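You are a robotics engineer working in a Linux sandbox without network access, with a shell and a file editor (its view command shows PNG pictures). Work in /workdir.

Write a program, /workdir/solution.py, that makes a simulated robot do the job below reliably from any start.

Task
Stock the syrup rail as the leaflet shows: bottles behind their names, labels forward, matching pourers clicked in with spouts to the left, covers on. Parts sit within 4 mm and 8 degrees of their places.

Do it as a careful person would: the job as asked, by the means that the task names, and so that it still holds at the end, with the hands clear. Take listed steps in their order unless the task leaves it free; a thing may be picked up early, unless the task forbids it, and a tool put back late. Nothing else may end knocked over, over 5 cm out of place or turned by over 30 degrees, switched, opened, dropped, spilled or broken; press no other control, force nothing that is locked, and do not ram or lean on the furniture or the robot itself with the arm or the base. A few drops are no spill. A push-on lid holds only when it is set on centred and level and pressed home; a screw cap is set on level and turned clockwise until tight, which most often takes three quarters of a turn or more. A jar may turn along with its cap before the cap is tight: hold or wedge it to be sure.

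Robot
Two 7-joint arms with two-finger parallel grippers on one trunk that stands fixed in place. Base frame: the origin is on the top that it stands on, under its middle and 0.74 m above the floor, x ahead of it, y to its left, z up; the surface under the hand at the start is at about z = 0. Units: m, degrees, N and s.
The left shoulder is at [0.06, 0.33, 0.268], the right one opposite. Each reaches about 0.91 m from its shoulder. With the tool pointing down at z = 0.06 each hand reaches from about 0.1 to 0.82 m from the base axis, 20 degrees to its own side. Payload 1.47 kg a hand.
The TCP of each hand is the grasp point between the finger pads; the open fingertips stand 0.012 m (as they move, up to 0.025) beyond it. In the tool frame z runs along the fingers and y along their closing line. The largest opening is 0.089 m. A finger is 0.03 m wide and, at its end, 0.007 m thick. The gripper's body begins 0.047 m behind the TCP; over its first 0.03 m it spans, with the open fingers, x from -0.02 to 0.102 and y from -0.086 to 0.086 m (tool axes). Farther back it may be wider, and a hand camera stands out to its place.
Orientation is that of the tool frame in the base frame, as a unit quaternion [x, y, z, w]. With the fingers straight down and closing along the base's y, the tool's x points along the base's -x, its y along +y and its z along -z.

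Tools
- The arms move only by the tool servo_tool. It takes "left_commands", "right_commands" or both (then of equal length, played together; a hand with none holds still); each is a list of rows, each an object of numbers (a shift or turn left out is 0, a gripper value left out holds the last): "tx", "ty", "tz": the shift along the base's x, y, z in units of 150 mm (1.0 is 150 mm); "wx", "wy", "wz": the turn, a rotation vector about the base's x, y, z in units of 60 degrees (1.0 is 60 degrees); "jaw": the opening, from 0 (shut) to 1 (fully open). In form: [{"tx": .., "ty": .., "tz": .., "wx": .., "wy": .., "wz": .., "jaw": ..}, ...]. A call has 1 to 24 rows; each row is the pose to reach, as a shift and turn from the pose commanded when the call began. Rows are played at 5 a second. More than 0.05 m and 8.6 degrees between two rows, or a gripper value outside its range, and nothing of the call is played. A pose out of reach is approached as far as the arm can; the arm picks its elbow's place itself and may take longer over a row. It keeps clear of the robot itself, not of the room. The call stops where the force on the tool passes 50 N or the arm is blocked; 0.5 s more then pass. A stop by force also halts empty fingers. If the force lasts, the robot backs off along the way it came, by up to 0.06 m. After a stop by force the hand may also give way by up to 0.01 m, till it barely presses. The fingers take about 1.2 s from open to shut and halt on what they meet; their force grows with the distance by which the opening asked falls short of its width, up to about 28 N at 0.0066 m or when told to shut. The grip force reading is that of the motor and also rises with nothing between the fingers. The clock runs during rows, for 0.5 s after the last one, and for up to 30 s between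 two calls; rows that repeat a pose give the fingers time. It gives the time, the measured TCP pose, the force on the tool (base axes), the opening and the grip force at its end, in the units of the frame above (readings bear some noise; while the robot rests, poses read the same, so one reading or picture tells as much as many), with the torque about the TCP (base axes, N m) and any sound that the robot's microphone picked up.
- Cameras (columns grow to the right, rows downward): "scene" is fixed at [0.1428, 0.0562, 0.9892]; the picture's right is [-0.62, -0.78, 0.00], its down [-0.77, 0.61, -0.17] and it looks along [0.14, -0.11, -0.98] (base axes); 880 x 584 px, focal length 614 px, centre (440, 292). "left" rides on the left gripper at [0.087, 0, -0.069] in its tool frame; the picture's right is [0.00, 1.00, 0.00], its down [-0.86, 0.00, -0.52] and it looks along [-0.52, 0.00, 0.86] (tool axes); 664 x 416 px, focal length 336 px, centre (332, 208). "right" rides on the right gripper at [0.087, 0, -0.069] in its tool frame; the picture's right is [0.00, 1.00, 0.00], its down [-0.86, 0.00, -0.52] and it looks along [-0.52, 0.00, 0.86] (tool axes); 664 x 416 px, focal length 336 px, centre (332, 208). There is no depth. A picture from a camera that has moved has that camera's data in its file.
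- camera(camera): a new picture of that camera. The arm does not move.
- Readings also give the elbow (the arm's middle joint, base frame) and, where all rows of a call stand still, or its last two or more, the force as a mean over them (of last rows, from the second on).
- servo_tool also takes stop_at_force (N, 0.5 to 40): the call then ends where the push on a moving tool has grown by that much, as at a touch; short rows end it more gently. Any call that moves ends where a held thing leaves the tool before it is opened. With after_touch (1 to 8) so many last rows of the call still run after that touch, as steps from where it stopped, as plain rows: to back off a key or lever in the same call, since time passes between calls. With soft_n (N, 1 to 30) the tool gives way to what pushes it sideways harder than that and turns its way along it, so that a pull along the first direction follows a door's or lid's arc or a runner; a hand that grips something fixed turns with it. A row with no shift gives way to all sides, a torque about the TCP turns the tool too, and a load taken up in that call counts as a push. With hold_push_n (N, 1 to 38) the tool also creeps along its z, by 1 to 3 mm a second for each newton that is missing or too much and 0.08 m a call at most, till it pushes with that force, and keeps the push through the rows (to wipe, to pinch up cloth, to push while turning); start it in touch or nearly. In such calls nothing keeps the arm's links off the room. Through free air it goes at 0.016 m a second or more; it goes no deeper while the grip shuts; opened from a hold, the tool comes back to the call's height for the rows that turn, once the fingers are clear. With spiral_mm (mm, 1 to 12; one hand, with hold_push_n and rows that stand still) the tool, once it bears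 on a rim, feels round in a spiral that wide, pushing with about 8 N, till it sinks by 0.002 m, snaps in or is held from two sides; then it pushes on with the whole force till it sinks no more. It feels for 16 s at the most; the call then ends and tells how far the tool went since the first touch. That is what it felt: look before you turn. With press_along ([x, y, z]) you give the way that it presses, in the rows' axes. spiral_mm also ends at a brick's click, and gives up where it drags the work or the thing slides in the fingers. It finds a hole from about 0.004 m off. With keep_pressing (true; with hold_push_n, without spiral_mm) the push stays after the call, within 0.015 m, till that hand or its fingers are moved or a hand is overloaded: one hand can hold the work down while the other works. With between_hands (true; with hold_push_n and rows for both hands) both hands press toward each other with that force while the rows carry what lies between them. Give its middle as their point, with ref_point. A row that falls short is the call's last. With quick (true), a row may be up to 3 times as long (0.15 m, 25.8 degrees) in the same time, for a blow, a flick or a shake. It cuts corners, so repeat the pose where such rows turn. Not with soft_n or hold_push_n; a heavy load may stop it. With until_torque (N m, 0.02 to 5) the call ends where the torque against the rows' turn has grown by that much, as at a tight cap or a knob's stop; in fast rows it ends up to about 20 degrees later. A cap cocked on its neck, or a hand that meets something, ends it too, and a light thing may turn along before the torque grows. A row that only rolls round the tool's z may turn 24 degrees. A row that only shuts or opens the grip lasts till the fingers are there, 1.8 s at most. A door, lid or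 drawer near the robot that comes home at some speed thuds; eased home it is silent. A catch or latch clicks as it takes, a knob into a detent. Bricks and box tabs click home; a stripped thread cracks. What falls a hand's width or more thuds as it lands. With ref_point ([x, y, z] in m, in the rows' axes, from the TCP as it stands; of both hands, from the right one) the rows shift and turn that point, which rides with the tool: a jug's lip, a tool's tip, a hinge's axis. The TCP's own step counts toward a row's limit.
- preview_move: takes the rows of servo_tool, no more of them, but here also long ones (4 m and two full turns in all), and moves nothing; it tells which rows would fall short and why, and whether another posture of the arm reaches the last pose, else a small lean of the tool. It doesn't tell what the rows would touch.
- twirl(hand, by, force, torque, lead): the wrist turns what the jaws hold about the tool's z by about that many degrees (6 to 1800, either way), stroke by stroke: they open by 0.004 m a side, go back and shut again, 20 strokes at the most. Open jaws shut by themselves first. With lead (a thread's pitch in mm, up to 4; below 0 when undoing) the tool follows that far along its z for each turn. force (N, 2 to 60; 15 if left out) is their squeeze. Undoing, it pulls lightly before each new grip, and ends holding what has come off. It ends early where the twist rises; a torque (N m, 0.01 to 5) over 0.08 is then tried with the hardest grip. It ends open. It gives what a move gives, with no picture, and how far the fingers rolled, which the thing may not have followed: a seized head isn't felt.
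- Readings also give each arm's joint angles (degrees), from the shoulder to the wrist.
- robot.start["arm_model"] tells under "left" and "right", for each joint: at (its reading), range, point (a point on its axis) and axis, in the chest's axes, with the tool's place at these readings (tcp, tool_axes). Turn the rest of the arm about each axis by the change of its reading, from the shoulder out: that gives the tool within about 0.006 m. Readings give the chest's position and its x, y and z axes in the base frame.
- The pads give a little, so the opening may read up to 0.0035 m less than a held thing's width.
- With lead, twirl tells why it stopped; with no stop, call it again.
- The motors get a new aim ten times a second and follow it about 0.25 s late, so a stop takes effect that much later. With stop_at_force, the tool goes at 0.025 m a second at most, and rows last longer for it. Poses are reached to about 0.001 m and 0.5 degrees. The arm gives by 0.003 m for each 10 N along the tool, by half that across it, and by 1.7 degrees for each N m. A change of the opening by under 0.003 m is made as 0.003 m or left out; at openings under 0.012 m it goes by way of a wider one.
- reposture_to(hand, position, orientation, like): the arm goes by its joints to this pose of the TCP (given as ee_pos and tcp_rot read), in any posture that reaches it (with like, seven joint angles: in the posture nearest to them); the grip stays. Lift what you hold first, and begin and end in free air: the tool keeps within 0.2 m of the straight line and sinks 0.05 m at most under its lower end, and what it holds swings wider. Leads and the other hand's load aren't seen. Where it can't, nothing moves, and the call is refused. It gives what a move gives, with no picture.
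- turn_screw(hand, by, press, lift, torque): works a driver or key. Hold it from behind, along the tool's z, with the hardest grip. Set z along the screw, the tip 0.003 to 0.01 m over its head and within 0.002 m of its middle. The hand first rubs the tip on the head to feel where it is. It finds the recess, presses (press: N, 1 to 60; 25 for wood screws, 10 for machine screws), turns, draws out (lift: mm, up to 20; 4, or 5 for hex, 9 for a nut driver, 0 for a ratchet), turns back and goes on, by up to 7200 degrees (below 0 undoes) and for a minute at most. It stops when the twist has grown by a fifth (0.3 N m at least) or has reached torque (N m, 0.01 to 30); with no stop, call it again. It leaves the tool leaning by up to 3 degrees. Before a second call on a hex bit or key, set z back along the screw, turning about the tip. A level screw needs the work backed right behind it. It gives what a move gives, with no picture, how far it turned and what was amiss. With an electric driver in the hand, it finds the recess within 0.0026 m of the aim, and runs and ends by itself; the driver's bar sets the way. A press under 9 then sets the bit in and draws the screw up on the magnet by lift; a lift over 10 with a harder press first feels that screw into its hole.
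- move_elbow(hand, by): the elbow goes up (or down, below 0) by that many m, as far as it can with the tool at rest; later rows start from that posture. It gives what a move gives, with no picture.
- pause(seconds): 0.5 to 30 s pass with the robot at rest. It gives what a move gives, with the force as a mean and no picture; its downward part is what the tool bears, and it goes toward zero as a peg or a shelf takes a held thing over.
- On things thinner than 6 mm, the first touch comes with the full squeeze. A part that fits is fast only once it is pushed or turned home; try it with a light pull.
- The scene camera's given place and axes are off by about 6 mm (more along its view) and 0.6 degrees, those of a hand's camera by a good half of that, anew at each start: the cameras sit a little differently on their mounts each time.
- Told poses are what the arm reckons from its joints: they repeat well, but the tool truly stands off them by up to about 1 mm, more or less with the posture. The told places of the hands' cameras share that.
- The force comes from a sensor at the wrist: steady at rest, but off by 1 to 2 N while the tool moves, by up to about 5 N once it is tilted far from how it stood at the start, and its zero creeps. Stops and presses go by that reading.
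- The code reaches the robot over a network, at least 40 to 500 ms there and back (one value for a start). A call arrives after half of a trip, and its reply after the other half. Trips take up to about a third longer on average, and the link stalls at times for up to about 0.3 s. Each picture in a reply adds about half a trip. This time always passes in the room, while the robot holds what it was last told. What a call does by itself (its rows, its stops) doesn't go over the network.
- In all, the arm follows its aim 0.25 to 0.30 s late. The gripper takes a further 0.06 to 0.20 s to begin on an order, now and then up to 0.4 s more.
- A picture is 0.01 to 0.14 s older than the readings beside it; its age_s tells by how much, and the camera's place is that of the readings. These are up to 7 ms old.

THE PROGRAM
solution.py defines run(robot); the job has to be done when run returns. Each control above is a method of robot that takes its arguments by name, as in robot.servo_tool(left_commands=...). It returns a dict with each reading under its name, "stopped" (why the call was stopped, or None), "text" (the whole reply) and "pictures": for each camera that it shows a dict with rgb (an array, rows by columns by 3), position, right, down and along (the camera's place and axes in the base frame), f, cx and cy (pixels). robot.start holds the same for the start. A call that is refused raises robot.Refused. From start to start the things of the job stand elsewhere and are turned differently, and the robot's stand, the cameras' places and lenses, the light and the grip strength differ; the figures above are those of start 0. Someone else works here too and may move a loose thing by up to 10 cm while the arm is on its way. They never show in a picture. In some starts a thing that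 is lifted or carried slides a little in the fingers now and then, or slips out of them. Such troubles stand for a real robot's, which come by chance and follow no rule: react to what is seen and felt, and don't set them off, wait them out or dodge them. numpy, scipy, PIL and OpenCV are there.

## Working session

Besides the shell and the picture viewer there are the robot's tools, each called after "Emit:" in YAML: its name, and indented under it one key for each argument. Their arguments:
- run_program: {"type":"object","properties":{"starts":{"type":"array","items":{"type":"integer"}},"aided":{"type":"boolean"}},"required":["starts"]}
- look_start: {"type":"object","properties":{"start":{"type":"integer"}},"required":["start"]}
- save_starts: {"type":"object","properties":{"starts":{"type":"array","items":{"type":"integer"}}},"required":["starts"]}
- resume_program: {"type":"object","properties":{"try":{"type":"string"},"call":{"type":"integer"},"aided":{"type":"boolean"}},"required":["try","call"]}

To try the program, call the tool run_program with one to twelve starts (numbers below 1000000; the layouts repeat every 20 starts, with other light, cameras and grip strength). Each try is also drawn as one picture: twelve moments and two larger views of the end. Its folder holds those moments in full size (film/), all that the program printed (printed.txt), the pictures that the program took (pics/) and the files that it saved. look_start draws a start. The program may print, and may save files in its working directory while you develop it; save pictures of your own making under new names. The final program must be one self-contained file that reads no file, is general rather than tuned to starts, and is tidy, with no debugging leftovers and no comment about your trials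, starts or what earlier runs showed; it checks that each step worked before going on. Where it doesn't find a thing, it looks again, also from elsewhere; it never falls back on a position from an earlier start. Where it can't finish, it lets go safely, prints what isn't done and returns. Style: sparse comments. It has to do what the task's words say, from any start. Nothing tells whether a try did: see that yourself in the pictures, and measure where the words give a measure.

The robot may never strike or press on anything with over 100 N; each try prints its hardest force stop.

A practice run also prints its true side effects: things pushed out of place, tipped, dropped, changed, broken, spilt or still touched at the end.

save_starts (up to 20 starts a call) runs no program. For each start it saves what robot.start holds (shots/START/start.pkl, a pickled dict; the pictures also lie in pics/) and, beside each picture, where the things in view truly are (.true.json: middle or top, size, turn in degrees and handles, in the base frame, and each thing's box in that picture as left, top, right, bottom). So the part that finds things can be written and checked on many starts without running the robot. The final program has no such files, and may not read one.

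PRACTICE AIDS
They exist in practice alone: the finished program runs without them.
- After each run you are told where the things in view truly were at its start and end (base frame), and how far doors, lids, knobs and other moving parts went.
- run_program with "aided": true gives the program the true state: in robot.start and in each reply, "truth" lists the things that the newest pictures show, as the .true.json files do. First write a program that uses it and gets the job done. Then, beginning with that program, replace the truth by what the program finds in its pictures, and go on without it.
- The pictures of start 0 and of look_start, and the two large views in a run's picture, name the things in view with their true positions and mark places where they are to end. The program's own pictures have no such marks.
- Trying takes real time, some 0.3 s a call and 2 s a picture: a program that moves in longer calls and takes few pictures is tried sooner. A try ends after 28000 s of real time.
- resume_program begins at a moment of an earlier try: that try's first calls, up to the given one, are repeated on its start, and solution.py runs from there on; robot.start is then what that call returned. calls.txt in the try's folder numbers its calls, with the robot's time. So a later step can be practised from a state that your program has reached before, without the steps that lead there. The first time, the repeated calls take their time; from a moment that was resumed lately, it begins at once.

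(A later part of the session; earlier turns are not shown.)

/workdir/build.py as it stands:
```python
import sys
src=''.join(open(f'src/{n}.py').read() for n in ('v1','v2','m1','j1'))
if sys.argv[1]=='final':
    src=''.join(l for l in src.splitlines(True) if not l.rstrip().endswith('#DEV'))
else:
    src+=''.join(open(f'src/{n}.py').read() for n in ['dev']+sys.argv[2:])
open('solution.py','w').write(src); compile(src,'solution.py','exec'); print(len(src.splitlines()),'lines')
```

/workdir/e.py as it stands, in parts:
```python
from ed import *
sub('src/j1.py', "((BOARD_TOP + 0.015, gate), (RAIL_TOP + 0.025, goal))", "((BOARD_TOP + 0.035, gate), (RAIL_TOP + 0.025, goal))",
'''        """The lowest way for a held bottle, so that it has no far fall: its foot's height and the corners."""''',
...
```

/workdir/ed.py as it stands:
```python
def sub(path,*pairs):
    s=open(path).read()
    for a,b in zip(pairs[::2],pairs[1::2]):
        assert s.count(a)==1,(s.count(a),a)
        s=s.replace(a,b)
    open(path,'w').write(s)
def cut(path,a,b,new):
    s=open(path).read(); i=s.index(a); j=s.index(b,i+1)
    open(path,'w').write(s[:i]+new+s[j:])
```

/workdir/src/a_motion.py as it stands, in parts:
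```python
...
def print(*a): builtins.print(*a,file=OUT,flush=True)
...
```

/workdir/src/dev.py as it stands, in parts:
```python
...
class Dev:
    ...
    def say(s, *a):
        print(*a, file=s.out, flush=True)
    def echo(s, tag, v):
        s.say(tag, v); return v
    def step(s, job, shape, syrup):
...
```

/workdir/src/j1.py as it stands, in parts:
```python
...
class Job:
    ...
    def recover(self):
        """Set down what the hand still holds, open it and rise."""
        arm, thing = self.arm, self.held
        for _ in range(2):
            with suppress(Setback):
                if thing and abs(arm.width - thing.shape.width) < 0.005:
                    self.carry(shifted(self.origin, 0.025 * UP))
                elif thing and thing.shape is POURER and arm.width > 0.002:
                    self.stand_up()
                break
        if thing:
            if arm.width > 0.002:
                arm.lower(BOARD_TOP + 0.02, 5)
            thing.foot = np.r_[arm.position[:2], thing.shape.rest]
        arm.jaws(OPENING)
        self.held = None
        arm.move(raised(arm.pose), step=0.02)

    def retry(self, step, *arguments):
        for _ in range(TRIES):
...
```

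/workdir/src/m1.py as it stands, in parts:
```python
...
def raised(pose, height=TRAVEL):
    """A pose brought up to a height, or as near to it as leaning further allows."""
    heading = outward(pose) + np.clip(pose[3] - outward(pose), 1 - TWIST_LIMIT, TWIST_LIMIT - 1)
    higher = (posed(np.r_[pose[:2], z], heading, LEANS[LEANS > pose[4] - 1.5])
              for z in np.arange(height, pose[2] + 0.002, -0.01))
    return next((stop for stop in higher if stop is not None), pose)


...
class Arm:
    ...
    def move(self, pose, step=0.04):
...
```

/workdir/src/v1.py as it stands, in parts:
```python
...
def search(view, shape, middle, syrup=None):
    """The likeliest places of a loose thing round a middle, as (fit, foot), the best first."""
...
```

Emit:
run_program:
  starts: [220,222,224,227,229,231]
  aided: true

```text
start 220: the program ran to its end; ended at 617 s after 432 calls; force stops 0; side effects: none; picture: runs/026_start220/film.png
truly, at the start (base frame, m): small honey bottle middle [0.253, -0.097, 0.08], turned -50.0 degrees; dust cover middle [0.31, -0.315, 0.039], turned -90.0 degrees; small grenadine bottle middle [0.261, -0.18, 0.08], turned -115.0 degrees; dust cover middle [0.322, -0.251, 0.039], turned -90.0 degrees; small mint bottle middle [0.261, 0.07, 0.08], turned -75.0 degrees; dust cover middle [0.369, -0.332, 0.039], turned -142.0 degrees; small violet bottle middle [0.251, -0.013, 0.08], turned -140.0 degrees; dust cover middle [0.392, -0.251, 0.039], turned -90.0 degrees; yellow pourer middle [0.374, 0.18, 0.051], turned -20.0 degrees; red pourer middle [0.316, 0.18, 0.051], turned 110.0 degrees; green pourer middle [0.432, 0.18, 0.051], turned -150.0 degrees; purple pourer middle [0.258, 0.18, 0.051], turned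 40.0 degrees; syrup rail middle [0.4, -0.055, 0.037], turned -90.0 degrees; pourer block middle [0.345, 0.18, 0.023], turned -90.0 degrees; black prep board middle [0.355, -0.055, 0.006], turned -90.0 degrees; syrup leaflet middle [0.625, -0.055, 0.133], turned -90.0 degrees
truly, at the end (base frame, m): small honey bottle middle [0.4, 0.049, 0.088], turned -91.0 degrees; dust cover middle [0.246, -0.186, 0.039], turned -79.0 degrees; small grenadine bottle middle [0.4, -0.02, 0.088], turned -90.0 degrees; dust cover middle [0.287, -0.273, 0.039], turned -131.0 degrees; small mint bottle middle [0.4, -0.09, 0.088], turned -91.0 degrees; dust cover middle [0.334, 0.018, 0.029], turned -108.0 degrees; small violet bottle middle [0.401, -0.16, 0.088], turned -91.0 degrees; dust cover middle [0.31, -0.089, 0.029], turned 27.0 degrees; red pourer middle [0.286, -0.155, 0.022], turned 115.0 degrees; purple pourer middle [0.256, -0.096, 0.022], turned 35.0 degrees; syrup rail middle [0.4, -0.055, 0.037], turned -90.0 degrees; black prep board middle [0.355, -0.055, 0.006], turned -90.0 degrees

start 222: the program ran to its end; ended at 587 s after 421 calls; force stops 0; side effects: none; picture: runs/026_start222/film.png
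truly, at the start (base frame, m): small honey bottle middle [0.217, -0.158, 0.08], turned -123.0 degrees; dust cover middle [0.259, -0.381, 0.039], turned -52.0 degrees; small grenadine bottle middle [0.224, -0.234, 0.08], turned -99.0 degrees; dust cover middle [0.272, -0.301, 0.039], turned -90.0 degrees; small mint bottle middle [0.231, 0.023, 0.08], turned 43.0 degrees; dust cover middle [0.322, -0.382, 0.039], turned -57.0 degrees; small violet bottle middle [0.201, -0.063, 0.08], turned -140.0 degrees; dust cover middle [0.342, -0.301, 0.039], turned -90.0 degrees; yellow pourer middle [0.324, 0.13, 0.051], turned -20.0 degrees; red pourer middle [0.266, 0.13, 0.051], turned 110.0 degrees; green pourer middle [0.382, 0.13, 0.051], turned -150.0 degrees; purple pourer middle [0.208, 0.13, 0.051], turned 40.0 degrees; syrup leaflet middle [0.575, -0.105, 0.133], turned -90.0 degrees; syrup rail middle [0.35, -0.105, 0.037], turned -90.0 degrees; black prep board middle [0.305, -0.105, 0.006], turned -90.0 degrees; pourer block middle [0.295, 0.13, 0.023], turned -90.0 degrees
truly, at the end (base frame, m): small honey bottle middle [0.349, 0.0, 0.088], turned -91.0 degrees; dust cover middle [0.248, -0.354, 0.029], turned -24.0 degrees; small grenadine bottle middle [0.35, -0.071, 0.088], turned -92.0 degrees; dust cover middle [0.093, 0.009, 0.017], turned -82.0 degrees; small mint bottle middle [0.35, -0.14, 0.088], turned -89.0 degrees; dust cover middle [0.206, -0.297, 0.029], turned 170.0 degrees; small violet bottle middle [0.35, -0.21, 0.088], turned -90.0 degrees; dust cover middle [0.229, -0.037, 0.029], turned -81.0 degrees; yellow pourer middle [0.198, -0.157, 0.027], turned -135.0 degrees; red pourer middle [0.164, -0.092, 0.022], turned -127.0 degrees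; green pourer middle [0.247, -0.089, 0.047], turned 147.0 degrees; purple pourer middle [0.282, -0.004, 0.022], turned -145.0 degrees; syrup rail middle [0.35, -0.105, 0.037], turned -90.0 degrees; black prep board middle [0.305, -0.105, 0.006], turned -90.0 degrees; pourer block middle [0.295, 0.13, 0.023], turned -90.0 degrees; syrup leaflet middle [0.575, -0.105, 0.133], turned -90.0 degrees

start 224: the program ran to its end; ended at 528 s after 372 calls; force stops 0; side effects: none; picture: runs/026_start224/film.png
truly, at the start (base frame, m): small honey bottle middle [0.253, -0.147, 0.08], turned -50.0 degrees; dust cover middle [0.31, -0.365, 0.039], turned -90.0 degrees; small grenadine bottle middle [0.261, -0.23, 0.08], turned -115.0 degrees; dust cover middle [0.322, -0.301, 0.039], turned -90.0 degrees; small mint bottle middle [0.261, 0.02, 0.08], turned -75.0 degrees; dust cover middle [0.38, -0.365, 0.039], turned -90.0 degrees; small violet bottle middle [0.251, -0.063, 0.08], turned -140.0 degrees; dust cover middle [0.392, -0.301, 0.039], turned -90.0 degrees; yellow pourer middle [0.374, 0.13, 0.051], turned -20.0 degrees; red pourer middle [0.316, 0.13, 0.051], turned 110.0 degrees; green pourer middle [0.432, 0.13, 0.051], turned -150.0 degrees; purple pourer middle [0.258, 0.13, 0.051], turned 40.0 degrees; pourer block middle [0.345, 0.13, 0.023], turned -90.0 degrees; syrup rail middle [0.4, -0.105, 0.037], turned -90.0 degrees; black prep board middle [0.355, -0.105, 0.006], turned -90.0 degrees; syrup leaflet middle [0.625, -0.105, 0.133], turned -90.0 degrees
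truly, at the end (base frame, m): small honey bottle middle [0.401, -0.001, 0.088], turned -91.0 degrees; dust cover middle [0.328, -0.134, 0.028], turned -67.0 degrees; small grenadine bottle middle [0.4, -0.07, 0.088], turned -90.0 degrees; dust cover middle [0.363, -0.267, 0.028], turned 87.0 degrees; small mint bottle middle [0.4, -0.141, 0.088], turned -92.0 degrees; dust cover middle [0.335, -0.016, 0.029], turned -95.0 degrees; small violet bottle middle [0.401, -0.211, 0.088], turned -88.0 degrees; dust cover middle [0.436, -0.31, 0.029], turned -103.0 degrees; yellow pourer middle [0.227, -0.201, 0.022], turned 138.0 degrees; red pourer middle [0.157, -0.343, 0.015], turned 49.0 degrees; green pourer middle [0.257, -0.159, 0.022], turned 158.0 degrees; purple pourer middle [0.175, 0.048, 0.024], turned -179.0 degrees; syrup rail middle [0.4, -0.105, 0.037], turned -90.0 degrees; black prep board middle [0.355, -0.105, 0.006], turned -90.0 degrees; pourer block middle [0.345, 0.13, 0.023], turned -90.0 degrees

start 227: the program crashed; ended at 437 s after 329 calls; force stops 0; side effects: none; picture: runs/026_start227/film.png
truly, at the start (base frame, m): small honey bottle middle [0.203, -0.147, 0.08], turned -50.0 degrees; dust cover middle [0.269, -0.376, 0.039], turned -31.0 degrees; small grenadine bottle middle [0.211, -0.23, 0.08], turned -115.0 degrees; dust cover middle [0.272, -0.301, 0.039], turned -90.0 degrees; small mint bottle middle [0.211, 0.02, 0.08], turned -75.0 degrees; dust cover middle [0.33, -0.365, 0.039], turned -90.0 degrees; small violet bottle middle [0.201, -0.063, 0.08], turned -140.0 degrees; dust cover middle [0.342, -0.301, 0.039], turned -90.0 degrees; yellow pourer middle [0.324, 0.13, 0.051], turned -20.0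 degrees; red pourer middle [0.266, 0.13, 0.051], turned 110.0 degrees; green pourer middle [0.382, 0.13, 0.051], turned -150.0 degrees; purple pourer middle [0.208, 0.13, 0.051], turned 40.0 degrees; syrup leaflet middle [0.575, -0.105, 0.133], turned -90.0 degrees; syrup rail middle [0.35, -0.105, 0.037], turned -90.0 degrees; pourer block middle [0.295, 0.13, 0.023], turned -90.0 degrees; black prep board middle [0.305, -0.105, 0.006], turned -90.0 degrees
truly, at the end (base frame, m): dust cover middle [0.305, -0.53, 0.017], turned -90.0 degrees; small grenadine bottle middle [0.35, -0.07, 0.088], turned -90.0 degrees; dust cover middle [0.272, -0.301, 0.039], turned -90.0 degrees; small mint bottle middle [0.349, -0.14, 0.088], turned -92.0 degrees; dust cover middle [0.33, -0.365, 0.039], turned -90.0 degrees; small violet bottle middle [0.351, -0.211, 0.088], turned -91.0 degrees; dust cover middle [0.342, -0.301, 0.039], turned -90.0 degrees; syrup rail middle [0.35, -0.105, 0.037], turned -90.0 degrees; black prep board middle [0.305, -0.105, 0.006], turned -90.0 degrees; syrup leaflet middle [0.575, -0.105, 0.133], turned -90.0 degrees
Traceback (most recent call last):
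  File "solution.py", line 1208, in _run
    drop(job, shape, syrup, spot, rng.uniform(0.09, 0.24), rng.choice([0, 0, 10, 25]), rng)
    ~~~~^^^^^^^^^^^^^^^^^^^^^^^^^^^^^^^^^^^^^^^^^^^^^^^^^^^^^^^^^^^^^^^^^^^^^^^^^^^^^^^^^^^
  File "solution.py", line 1191, in drop
    job.arm.move(pose + [0, 0, 0, 0, tilt, 0])
    ~~~~~~~~~~~~^^^^^^^^^^^^^^^^^^^^^^^^^^^^^^
  File "solution.py", line 562, in move
    raise Setback(reply['stopped'] or 'the arm fell short')
<run_path>.Setback: the arm fell short

During handling of the above exception, another exception occurred:

Traceback (most recent call last):
  File "solution.py", line 1147, in run
    _run(DEV.wrap(robot))
    ~~~~^^^^^^^^^^^^^^^^^
  File "solution.py", line 1210, in _run
    DEV.say('SETBACK', s); job.arm.jaws(OPENING); job.held = None; job.arm.move(raised(job.arm.pose))
                                                                   ~~~~~~~~~~~~^^^^^^^^^^^^^^^^^^^^^^
  File "solution.py", line 562, in move
    raise Setback(reply['stopped'] or 'the arm fell short')
<run_path>.Setback: the arm fell short

start 229: the program ran to its end; ended at 542 s after 388 calls; force stops 0; side effects: none; picture: runs/026_start229/film.png
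truly, at the start (base frame, m): small honey bottle middle [0.203, -0.147, 0.08], turned -50.0 degrees; dust cover middle [0.26, -0.365, 0.039], turned -90.0 degrees; small grenadine bottle middle [0.222, -0.233, 0.08], turned -177.0 degrees; dust cover middle [0.272, -0.301, 0.039], turned -90.0 degrees; small mint bottle middle [0.211, 0.02, 0.08], turned -75.0 degrees; dust cover middle [0.33, -0.365, 0.039], turned -90.0 degrees; small violet bottle middle [0.201, -0.063, 0.08], turned -140.0 degrees; dust cover middle [0.342, -0.301, 0.039], turned -90.0 degrees; yellow pourer middle [0.324, 0.13, 0.051], turned -20.0 degrees; red pourer middle [0.266, 0.13, 0.051], turned 110.0 degrees; green pourer middle [0.382, 0.13, 0.051], turned -150.0 degrees; purple pourer middle [0.208, 0.13, 0.051], turned 40.0 degrees; syrup leaflet middle [0.575, -0.105, 0.133], turned -90.0 degrees; syrup rail middle [0.35, -0.105, 0.037], turned -90.0 degrees; black prep board middle [0.305, -0.105, 0.006], turned -90.0 degrees; pourer block middle [0.295, 0.13, 0.023], turned -90.0 degrees
truly, at the end (base frame, m): small honey bottle middle [0.349, 0.0, 0.088], turned -91.0 degrees; dust cover middle [0.18, -0.347, 0.039], turned -71.0 degrees; small grenadine bottle middle [0.351, -0.071, 0.088], turned -90.0 degrees; dust cover middle [0.189, -0.293, 0.029], turned -14.0 degrees; small mint bottle middle [0.35, -0.14, 0.088], turned -92.0 degrees; dust cover middle [0.071, -0.032, 0.016], turned -79.0 degrees; small violet bottle middle [0.35, -0.21, 0.088], turned -88.0 degrees; dust cover middle [0.175, 0.28, 0.017], turned 170.0 degrees; yellow pourer middle [0.092, -0.215, 0.01], turned 170.0 degrees; red pourer middle [0.281, -0.023, 0.022], turned -87.0 degrees;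 green pourer middle [0.261, -0.162, 0.036], turned 125.0 degrees; purple pourer middle [0.093, -0.076, 0.01], turned -169.0 degrees; syrup rail middle [0.35, -0.105, 0.037], turned -90.0 degrees; black prep board middle [0.305, -0.105, 0.006], turned -90.0 degrees; pourer block middle [0.295, 0.13, 0.023], turned -90.0 degrees; syrup leaflet middle [0.575, -0.105, 0.133], turned -90.0 degrees

start 231: the program crashed; ended at 304 s after 225 calls; force stops 0; side effects: none; picture: runs/026_start231/film.png
truly, at the start (base frame, m): small honey bottle middle [0.203, -0.147, 0.08], turned -50.0 degrees; dust cover middle [0.271, -0.375, 0.039], turned -179.0 degrees; small grenadine bottle middle [0.211, -0.23, 0.08], turned -115.0 degrees; dust cover middle [0.255, -0.315, 0.039], turned -25.0 degrees; small mint bottle middle [0.211, 0.02, 0.08], turned -75.0 degrees; dust cover middle [0.33, -0.365, 0.039], turned -90.0 degrees; small violet bottle middle [0.201, -0.063, 0.08], turned -140.0 degrees; dust cover middle [0.342, -0.301, 0.039], turned -90.0 degrees; yellow pourer middle [0.324, 0.13, 0.051], turned -20.0 degrees; red pourer middle [0.266, 0.13, 0.051], turned 110.0 degrees; green pourer middle [0.382, 0.13, 0.051], turned -150.0 degrees; purple pourer middle [0.208, 0.13, 0.051], turned 40.0 degrees; syrup leaflet middle [0.575, -0.105, 0.133], turned -90.0 degrees; syrup rail middle [0.35, -0.105, 0.037], turned -90.0 degrees; pourer block middle [0.295, 0.13, 0.023], turned -90.0 degrees; black prep board middle [0.305, -0.105, 0.006], turned -90.0 degrees
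truly, at the end (base frame, m): dust cover middle [0.299, -0.333, 0.029], turned 92.0 degrees; dust cover middle [0.344, -0.301, 0.039], turned -89.0 degrees; yellow pourer middle [0.249, -0.239, 0.036], turned 60.0 degrees; red pourer middle [0.034, -0.082, 0.015], turned 134.0 degrees; green pourer middle [0.223, -0.313, 0.022], turned -42.0 degrees; purple pourer middle [0.208, 0.13, 0.051], turned 40.0 degrees; syrup rail middle [0.35, -0.105, 0.037], turned -90.0 degrees; black prep board middle [0.305, -0.105, 0.006], turned -90.0 degrees; syrup leaflet middle [0.575, -0.105, 0.133], turned -90.0 degrees
Traceback (most recent call last):
  File "solution.py", line 1208, in _run
    drop(job, shape, syrup, spot, rng.uniform(0.09, 0.24), rng.choice([0, 0, 10, 25]), rng)
    ~~~~^^^^^^^^^^^^^^^^^^^^^^^^^^^^^^^^^^^^^^^^^^^^^^^^^^^^^^^^^^^^^^^^^^^^^^^^^^^^^^^^^^^
  File "solution.py", line 1194, in drop
    snaps(job, thing, rng)
    ~~~~~^^^^^^^^^^^^^^^^^
  File "solution.py", line 1157, in snaps
    job.arm.move(raised(job.arm.pose))
    ~~~~~~~~~~~~^^^^^^^^^^^^^^^^^^^^^^
  File "solution.py", line 562, in move
    raise Setback(reply['stopped'] or 'the arm fell short')
<run_path>.Setback: the arm fell short

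During handling of the above exception, another exception occurred:

Traceback (most recent call last):
  File "solution.py", line 1147, in run
    _run(DEV.wrap(robot))
    ~~~~^^^^^^^^^^^^^^^^^
  File "solution.py", line 1210, in _run
    DEV.say('SETBACK', s); job.arm.jaws(OPENING); job.held = None; job.arm.move(raised(job.arm.pose))
                                                                   ~~~~~~~~~~~~^^^^^^^^^^^^^^^^^^^^^^
  File "solution.py", line 562, in move
    raise Setback(reply['stopped'] or 'the arm fell short')
<run_path>.Setback: the arm fell short
```

```bash
cd /workdir && python3 - <<'E'
import glob,re
for d in sorted(glob.glob('runs/026*')):
    print(d)
    for l in open(d+'/log.txt'):
        if l.startswith('dropping'): h=l.strip()
        if l.startswith('DROP'):
            near=[float(x) for x in re.search(r'\[(.*?)\]',l)[1].split()]; t=eval(l[l.index('{'):])
            c=t['centre']; print('  ',h[9:],near[:2],'->',c,'tilt',t['tilt'],t['foot_top_z'],'moved',round(((c[0]-near[0])**2+(c[1]-near[1])**2)**.5*100))
        if l.startswith(('LOST','SETBACK','no close')) or '      !' in l and 'thud\']' not in l: print('  ',l.strip()[:230])
E
```

```text
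runs/026_start220
   pourer 0.18 10 [0.193, 0.094] -> [0.111, 0.016, 0.01] tilt 116 [-0.023, 0.043] moved 11
   no close view the hand has no room or reach
   no close view the hand has no room or reach
   pourer 0.12 10 [0.279, -0.106] -> [0.192, -0.114, 0.018] tilt 132 [-0.022, 0.057] moved 9
   pourer 0.11 10 [0.17, -0.105] -> [0.109, -0.098, 0.01] tilt 116 [-0.024, 0.043] moved 6
   pourer 0.11 10 [0.223, -0.025] -> [0.257, -0.098, 0.022] tilt 116 [-0.013, 0.057] moved 8
   cover 0.1 0 [0.246, -0.185] -> [0.246, -0.186, 0.039] tilt 0 [0.012, 0.066] moved 0
   cover 0.2 25 [0.295, -0.255] -> [0.287, -0.273, 0.039] tilt 0 [0.012, 0.066] moved 2
   cover 0.17 25 [0.275, 0.045] -> [0.334, 0.018, 0.029] tilt 91 [0.007, 0.051] moved 6
   cover 0.21 10 [0.29, -0.035] -> [0.31, -0.089, 0.029] tilt 91 [0.005, 0.052] moved 6
runs/026_start222
   pourer 0.1 25 [0.238, -0.155] -> [0.198, -0.157, 0.027] tilt 98 [0.003, 0.052] moved 4
   pourer 0.11 10 [0.126, -0.155] -> [0.164, -0.093, 0.022] tilt 116 [-0.01, 0.053] moved 7
   pourer 0.22 25 [0.239, -0.085] -> [0.246, -0.089, 0.047] tilt 0 [0.012, 0.082] moved 1
   pourer 0.22 10 [0.22, -0.005] -> [0.282, -0.004, 0.022] tilt 116 [-0.012, 0.055] moved 6
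   cover 0.16 25 [0.258, -0.305] -> [0.248, -0.354, 0.029] tilt 91 [0.004, 0.054] moved 5
   cover 0.21 25 [0.145, 0.045] -> [0.272, -0.301, 0.039] tilt 0 [0.012, 0.066] moved 37
   cover 0.22 25 [0.2, -0.235] -> [0.206, -0.297, 0.029] tilt 91 [0.011, 0.048] moved 6
   no close view the hand has no room or reach
   no close view the hand has no room or reach
   cover 0.19 10 [0.189, -0.075] -> [0.229, -0.037, 0.029] tilt 91 [0.007, 0.051] moved 6
runs/026_start224
   pourer 0.16 0 [0.171, -0.154] -> [0.227, -0.201, 0.022] tilt 116 [-0.01, 0.054] moved 7
   SETBACK the arm fell short
   pourer 0.18 10 [0.225, -0.074] -> [0.257, -0.159, 0.022] tilt 116 [-0.011, 0.055] moved 9
   pourer 0.18 0 [0.197, 0.046] -> [0.175, 0.048, 0.024] tilt 60 [-0.015, 0.062] moved 2
   cover 0.22 0 [0.28, -0.154] -> [0.328, -0.134, 0.028] tilt 91 [0.003, 0.053] moved 5
   SETBACK the cover is not where it was expected
   cover 0.2 10 [0.28, -0.005] -> [0.335, -0.016, 0.029] tilt 91 [0.009, 0.049] moved 6
   SETBACK the cover is not where it was expected
runs/026_start227
   pourer 0.22 25 [0.201, -0.235] -> [0.324, 0.13, 0.051] tilt 0 [0.016, 0.086] moved 39
   pourer 0.17 10 [0.238, -0.004] -> [0.299, -0.038, 0.022] tilt 116 [-0.014, 0.057] moved 7
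   pourer 0.17 10 [0.228, -0.154] -> [0.285, -0.133, 0.027] tilt 98 [0.003, 0.052] moved 6
   pourer 0.18 0 [0.18, -0.075] -> [0.252, -0.063, 0.022] tilt 116 [-0.011, 0.054] moved 7
   SETBACK the arm fell short
runs/026_start229
   pourer 0.22 25 [0.121, -0.155] -> [0.092, -0.215, 0.01] tilt 116 [-0.026, 0.045] moved 7
   no close view the hand has no room or reach
   no close view the hand has no room or reach
   pourer 0.2 0 [0.248, -0.084] -> [0.281, -0.023, 0.022] tilt 116 [-0.014, 0.057] moved 7
   pourer 0.14 10 [0.224, -0.155] -> [0.261, -0.162, 0.036] tilt 60 [-0.002, 0.074] moved 4
   pourer 0.24 10 [0.224, -0.005] -> [0.143, 0.011, 0.018] tilt 130 [-0.023, 0.06] moved 8
   no close view the hand has no room or reach
   no close view the hand has no room or reach
   SETBACK the cover is not where it was expected
   cover 0.21 10 [0.201, -0.234] -> [0.272, -0.301, 0.039] tilt 0 [0.012, 0.066] moved 10
   ! 348 servo_tool ['heard: thud', 'stopped in row 5 (left hand): the held thing left the tool; the commanded pose is now the measured one']
   SETBACK stopped in row 5 (left hand): the held thing left the tool; the commanded pose is now the measured one
   cover 0.2 10 [0.154, 0.045] -> [0.071, -0.042, 0.017] tilt 91 [-0.005, 0.039] moved 12
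   no close view the hand has no room or reach
   no close view the hand has no room or reach
runs/026_start231
   SETBACK the arm fell short
   pourer 0.15 25 [0.14, -0.155] -> [0.034, -0.082, 0.015] tilt 98 [-0.009, 0.04] moved 13
   no close view the hand has no room or reach
   no close view the hand has no room or reach
   SETBACK the arm fell short
```

```bash
cd /workdir && grep -B7 "held thing left" runs/026_start229/log.txt | cut -c1-420 | head -12; for s in 224 227 231; do grep -B4 "fell short" runs/026_start$s/log.txt | cut -c1-330 | head -8; echo; done; grep -h "    low" runs/026*/log.txt | cut -c1-12 | sort | uniq -c
```

```text
DROP dust cover [ 0.201 -0.234  0.27 ] {'name': 'dust cover', 'centre': [0.272, -0.301, 0.039], 'size': [0.035, 0.035, 0.054], 'yaw': -90.0, 'tilt': 0, 'foot_top_z': [0.012, 0.066]}
    observe  #64 c330 h-38 l16 fit 0.81 [ 329.652 -364.624   12.013] err [-0.6  0.5  0. ] tilt 0
    observe  #65 c333 h-69 l14 fit 0.83 [ 330.188 -364.883   12.858] err [-0.   0.2  0.9] tilt 0
    choose [  0.33   -0.365   0.097 -58.753  14.      0.   ] wish -69 room 12 []
    around   #66 c337 h-59 l14 fit 0.84 [ 330.257 -364.92    12.854] err [0.  0.2 0.9] tilt 0
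    low [array([  0.33 ,  -0.365,   0.121, -58.753,  14.   ,   0.   ]), array([  0.23 ,  -0.295,   0.121, -74.787,  14.   ,   0.   ]), array([  0.23 ,  -0.075,   0.121, -67.194,  14.   ,   0.   ])]
    route [ 0.188 -0.075] 0.24
      ! 348 servo_tool ['heard: thud', 'stopped in row 5 (left hand): the held thing left the tool; the commanded pose is now the measured one']
SETBACK stopped in row 5 (left hand): the held thing left the tool; the commanded pose is now the measured one
    choose [  0.317   0.13    0.115 -32.924   0.      0.   ] wish -38 room 14 []
    around   #42 c195 h-33 l0 fit 0.84 [316.991 129.741  15.03 ] err [ 0.1  0.3 -1. ] tilt 0
    low [array([  0.317,   0.13 ,   0.134, -32.924,   0.   ,   0.   ]), array([  0.282,   0.085,   0.134, -42.76 ,   0.   ,   0.   ]), array([  0.28 ,  -0.295,   0.134, -65.632,   0.   ,   0.   ])]
    route [ 0.293 -0.305] 0.24
SETBACK the arm fell short

    choose [  0.27   -0.376   0.096 -73.449  12.      0.   ] wish -73 room 8 []
    around   #62 c317 h-73 l12 fit 0.87 [ 269.776 -376.541   12.227] err [ 0.7 -1.3  0.2] tilt 0
    low [array([  0.27 ,  -0.376,   0.121, -73.449,  12.   ,   0.   ]), array([  0.232,  -0.295,   0.121, -74.652,  12.   ,   0.   ]), array([  0.232,  -0.295,   0.121, -74.652,  12.   ,   0.   ])]
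    route [ 0.242 -0.305] 0.24
SETBACK the arm fell short
--
  File "solution.py", line 1191, in drop
    job.arm.move(pose + [0, 0, 0, 0, tilt, 0])

    choose [  0.324   0.13    0.115 -37.122   0.      0.   ] wish -37 room 12 []
    around   #37 c164 h-37 l0 fit 0.75 [324.268 129.713  14.815] err [-0.   0.1 -1.2] tilt 0
    low [array([  0.324,   0.13 ,   0.134, -37.122,   0.   ,   0.   ]), array([  0.23 ,   0.085,   0.134, -55.204,   0.   ,   0.   ]), array([  0.23 ,  -0.235,   0.134, -73.245,   0.   ,   0.   ])]
    route [ 0.193 -0.235] 0.24
SETBACK the arm fell short
--
    around   #44 c213 h-32 l0 fit 0.77 [382.513 129.755  15.159] err [ 0.2  0.1 -0.8] tilt 0
    low []

      3     low []
     34     low [arr
```

```bash
cd /workdir && grep -h -B1 -A1 "    low \[\]" runs/026*/log.txt | cut -c1-150; python3 - <<'E'
from ed import *
sub('src/j1.py',"""        arm.move(raised(arm.pose), step=0.02)

    def retry""","""        with suppress(Setback):
            arm.move(raised(arm.pose), step=0.02)

    def retry""")
sub('src/dev.py',"s.say(tag, v); return v","s.say(tag, np.array(v)[:, [0, 1, 3]].ravel() if len(v) else v); return v")
E
```

```text
    around   #66 c331 h-81 l0 fit 0.82 [ 272.213 -300.763   11.945] err [ 0.5 -0.  -0.1] tilt 0
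    low []
    route [0.145 0.044] 0.24
--
    around   #61 c311 h-71 l0 fit 0.79 [ 272.116 -300.577   12.098] err [-0.1  0.5  0.1] tilt 0
    low []
    route [ 0.2   -0.235] 0.24
--
    around   #44 c213 h-32 l0 fit 0.77 [382.513 129.755  15.159] err [ 0.2  0.1 -0.8] tilt 0
    low []
    route [ 0.244 -0.305] 0.24
```

```bash
cd /workdir && python3 build.py dev
```

```text
1153 lines
```

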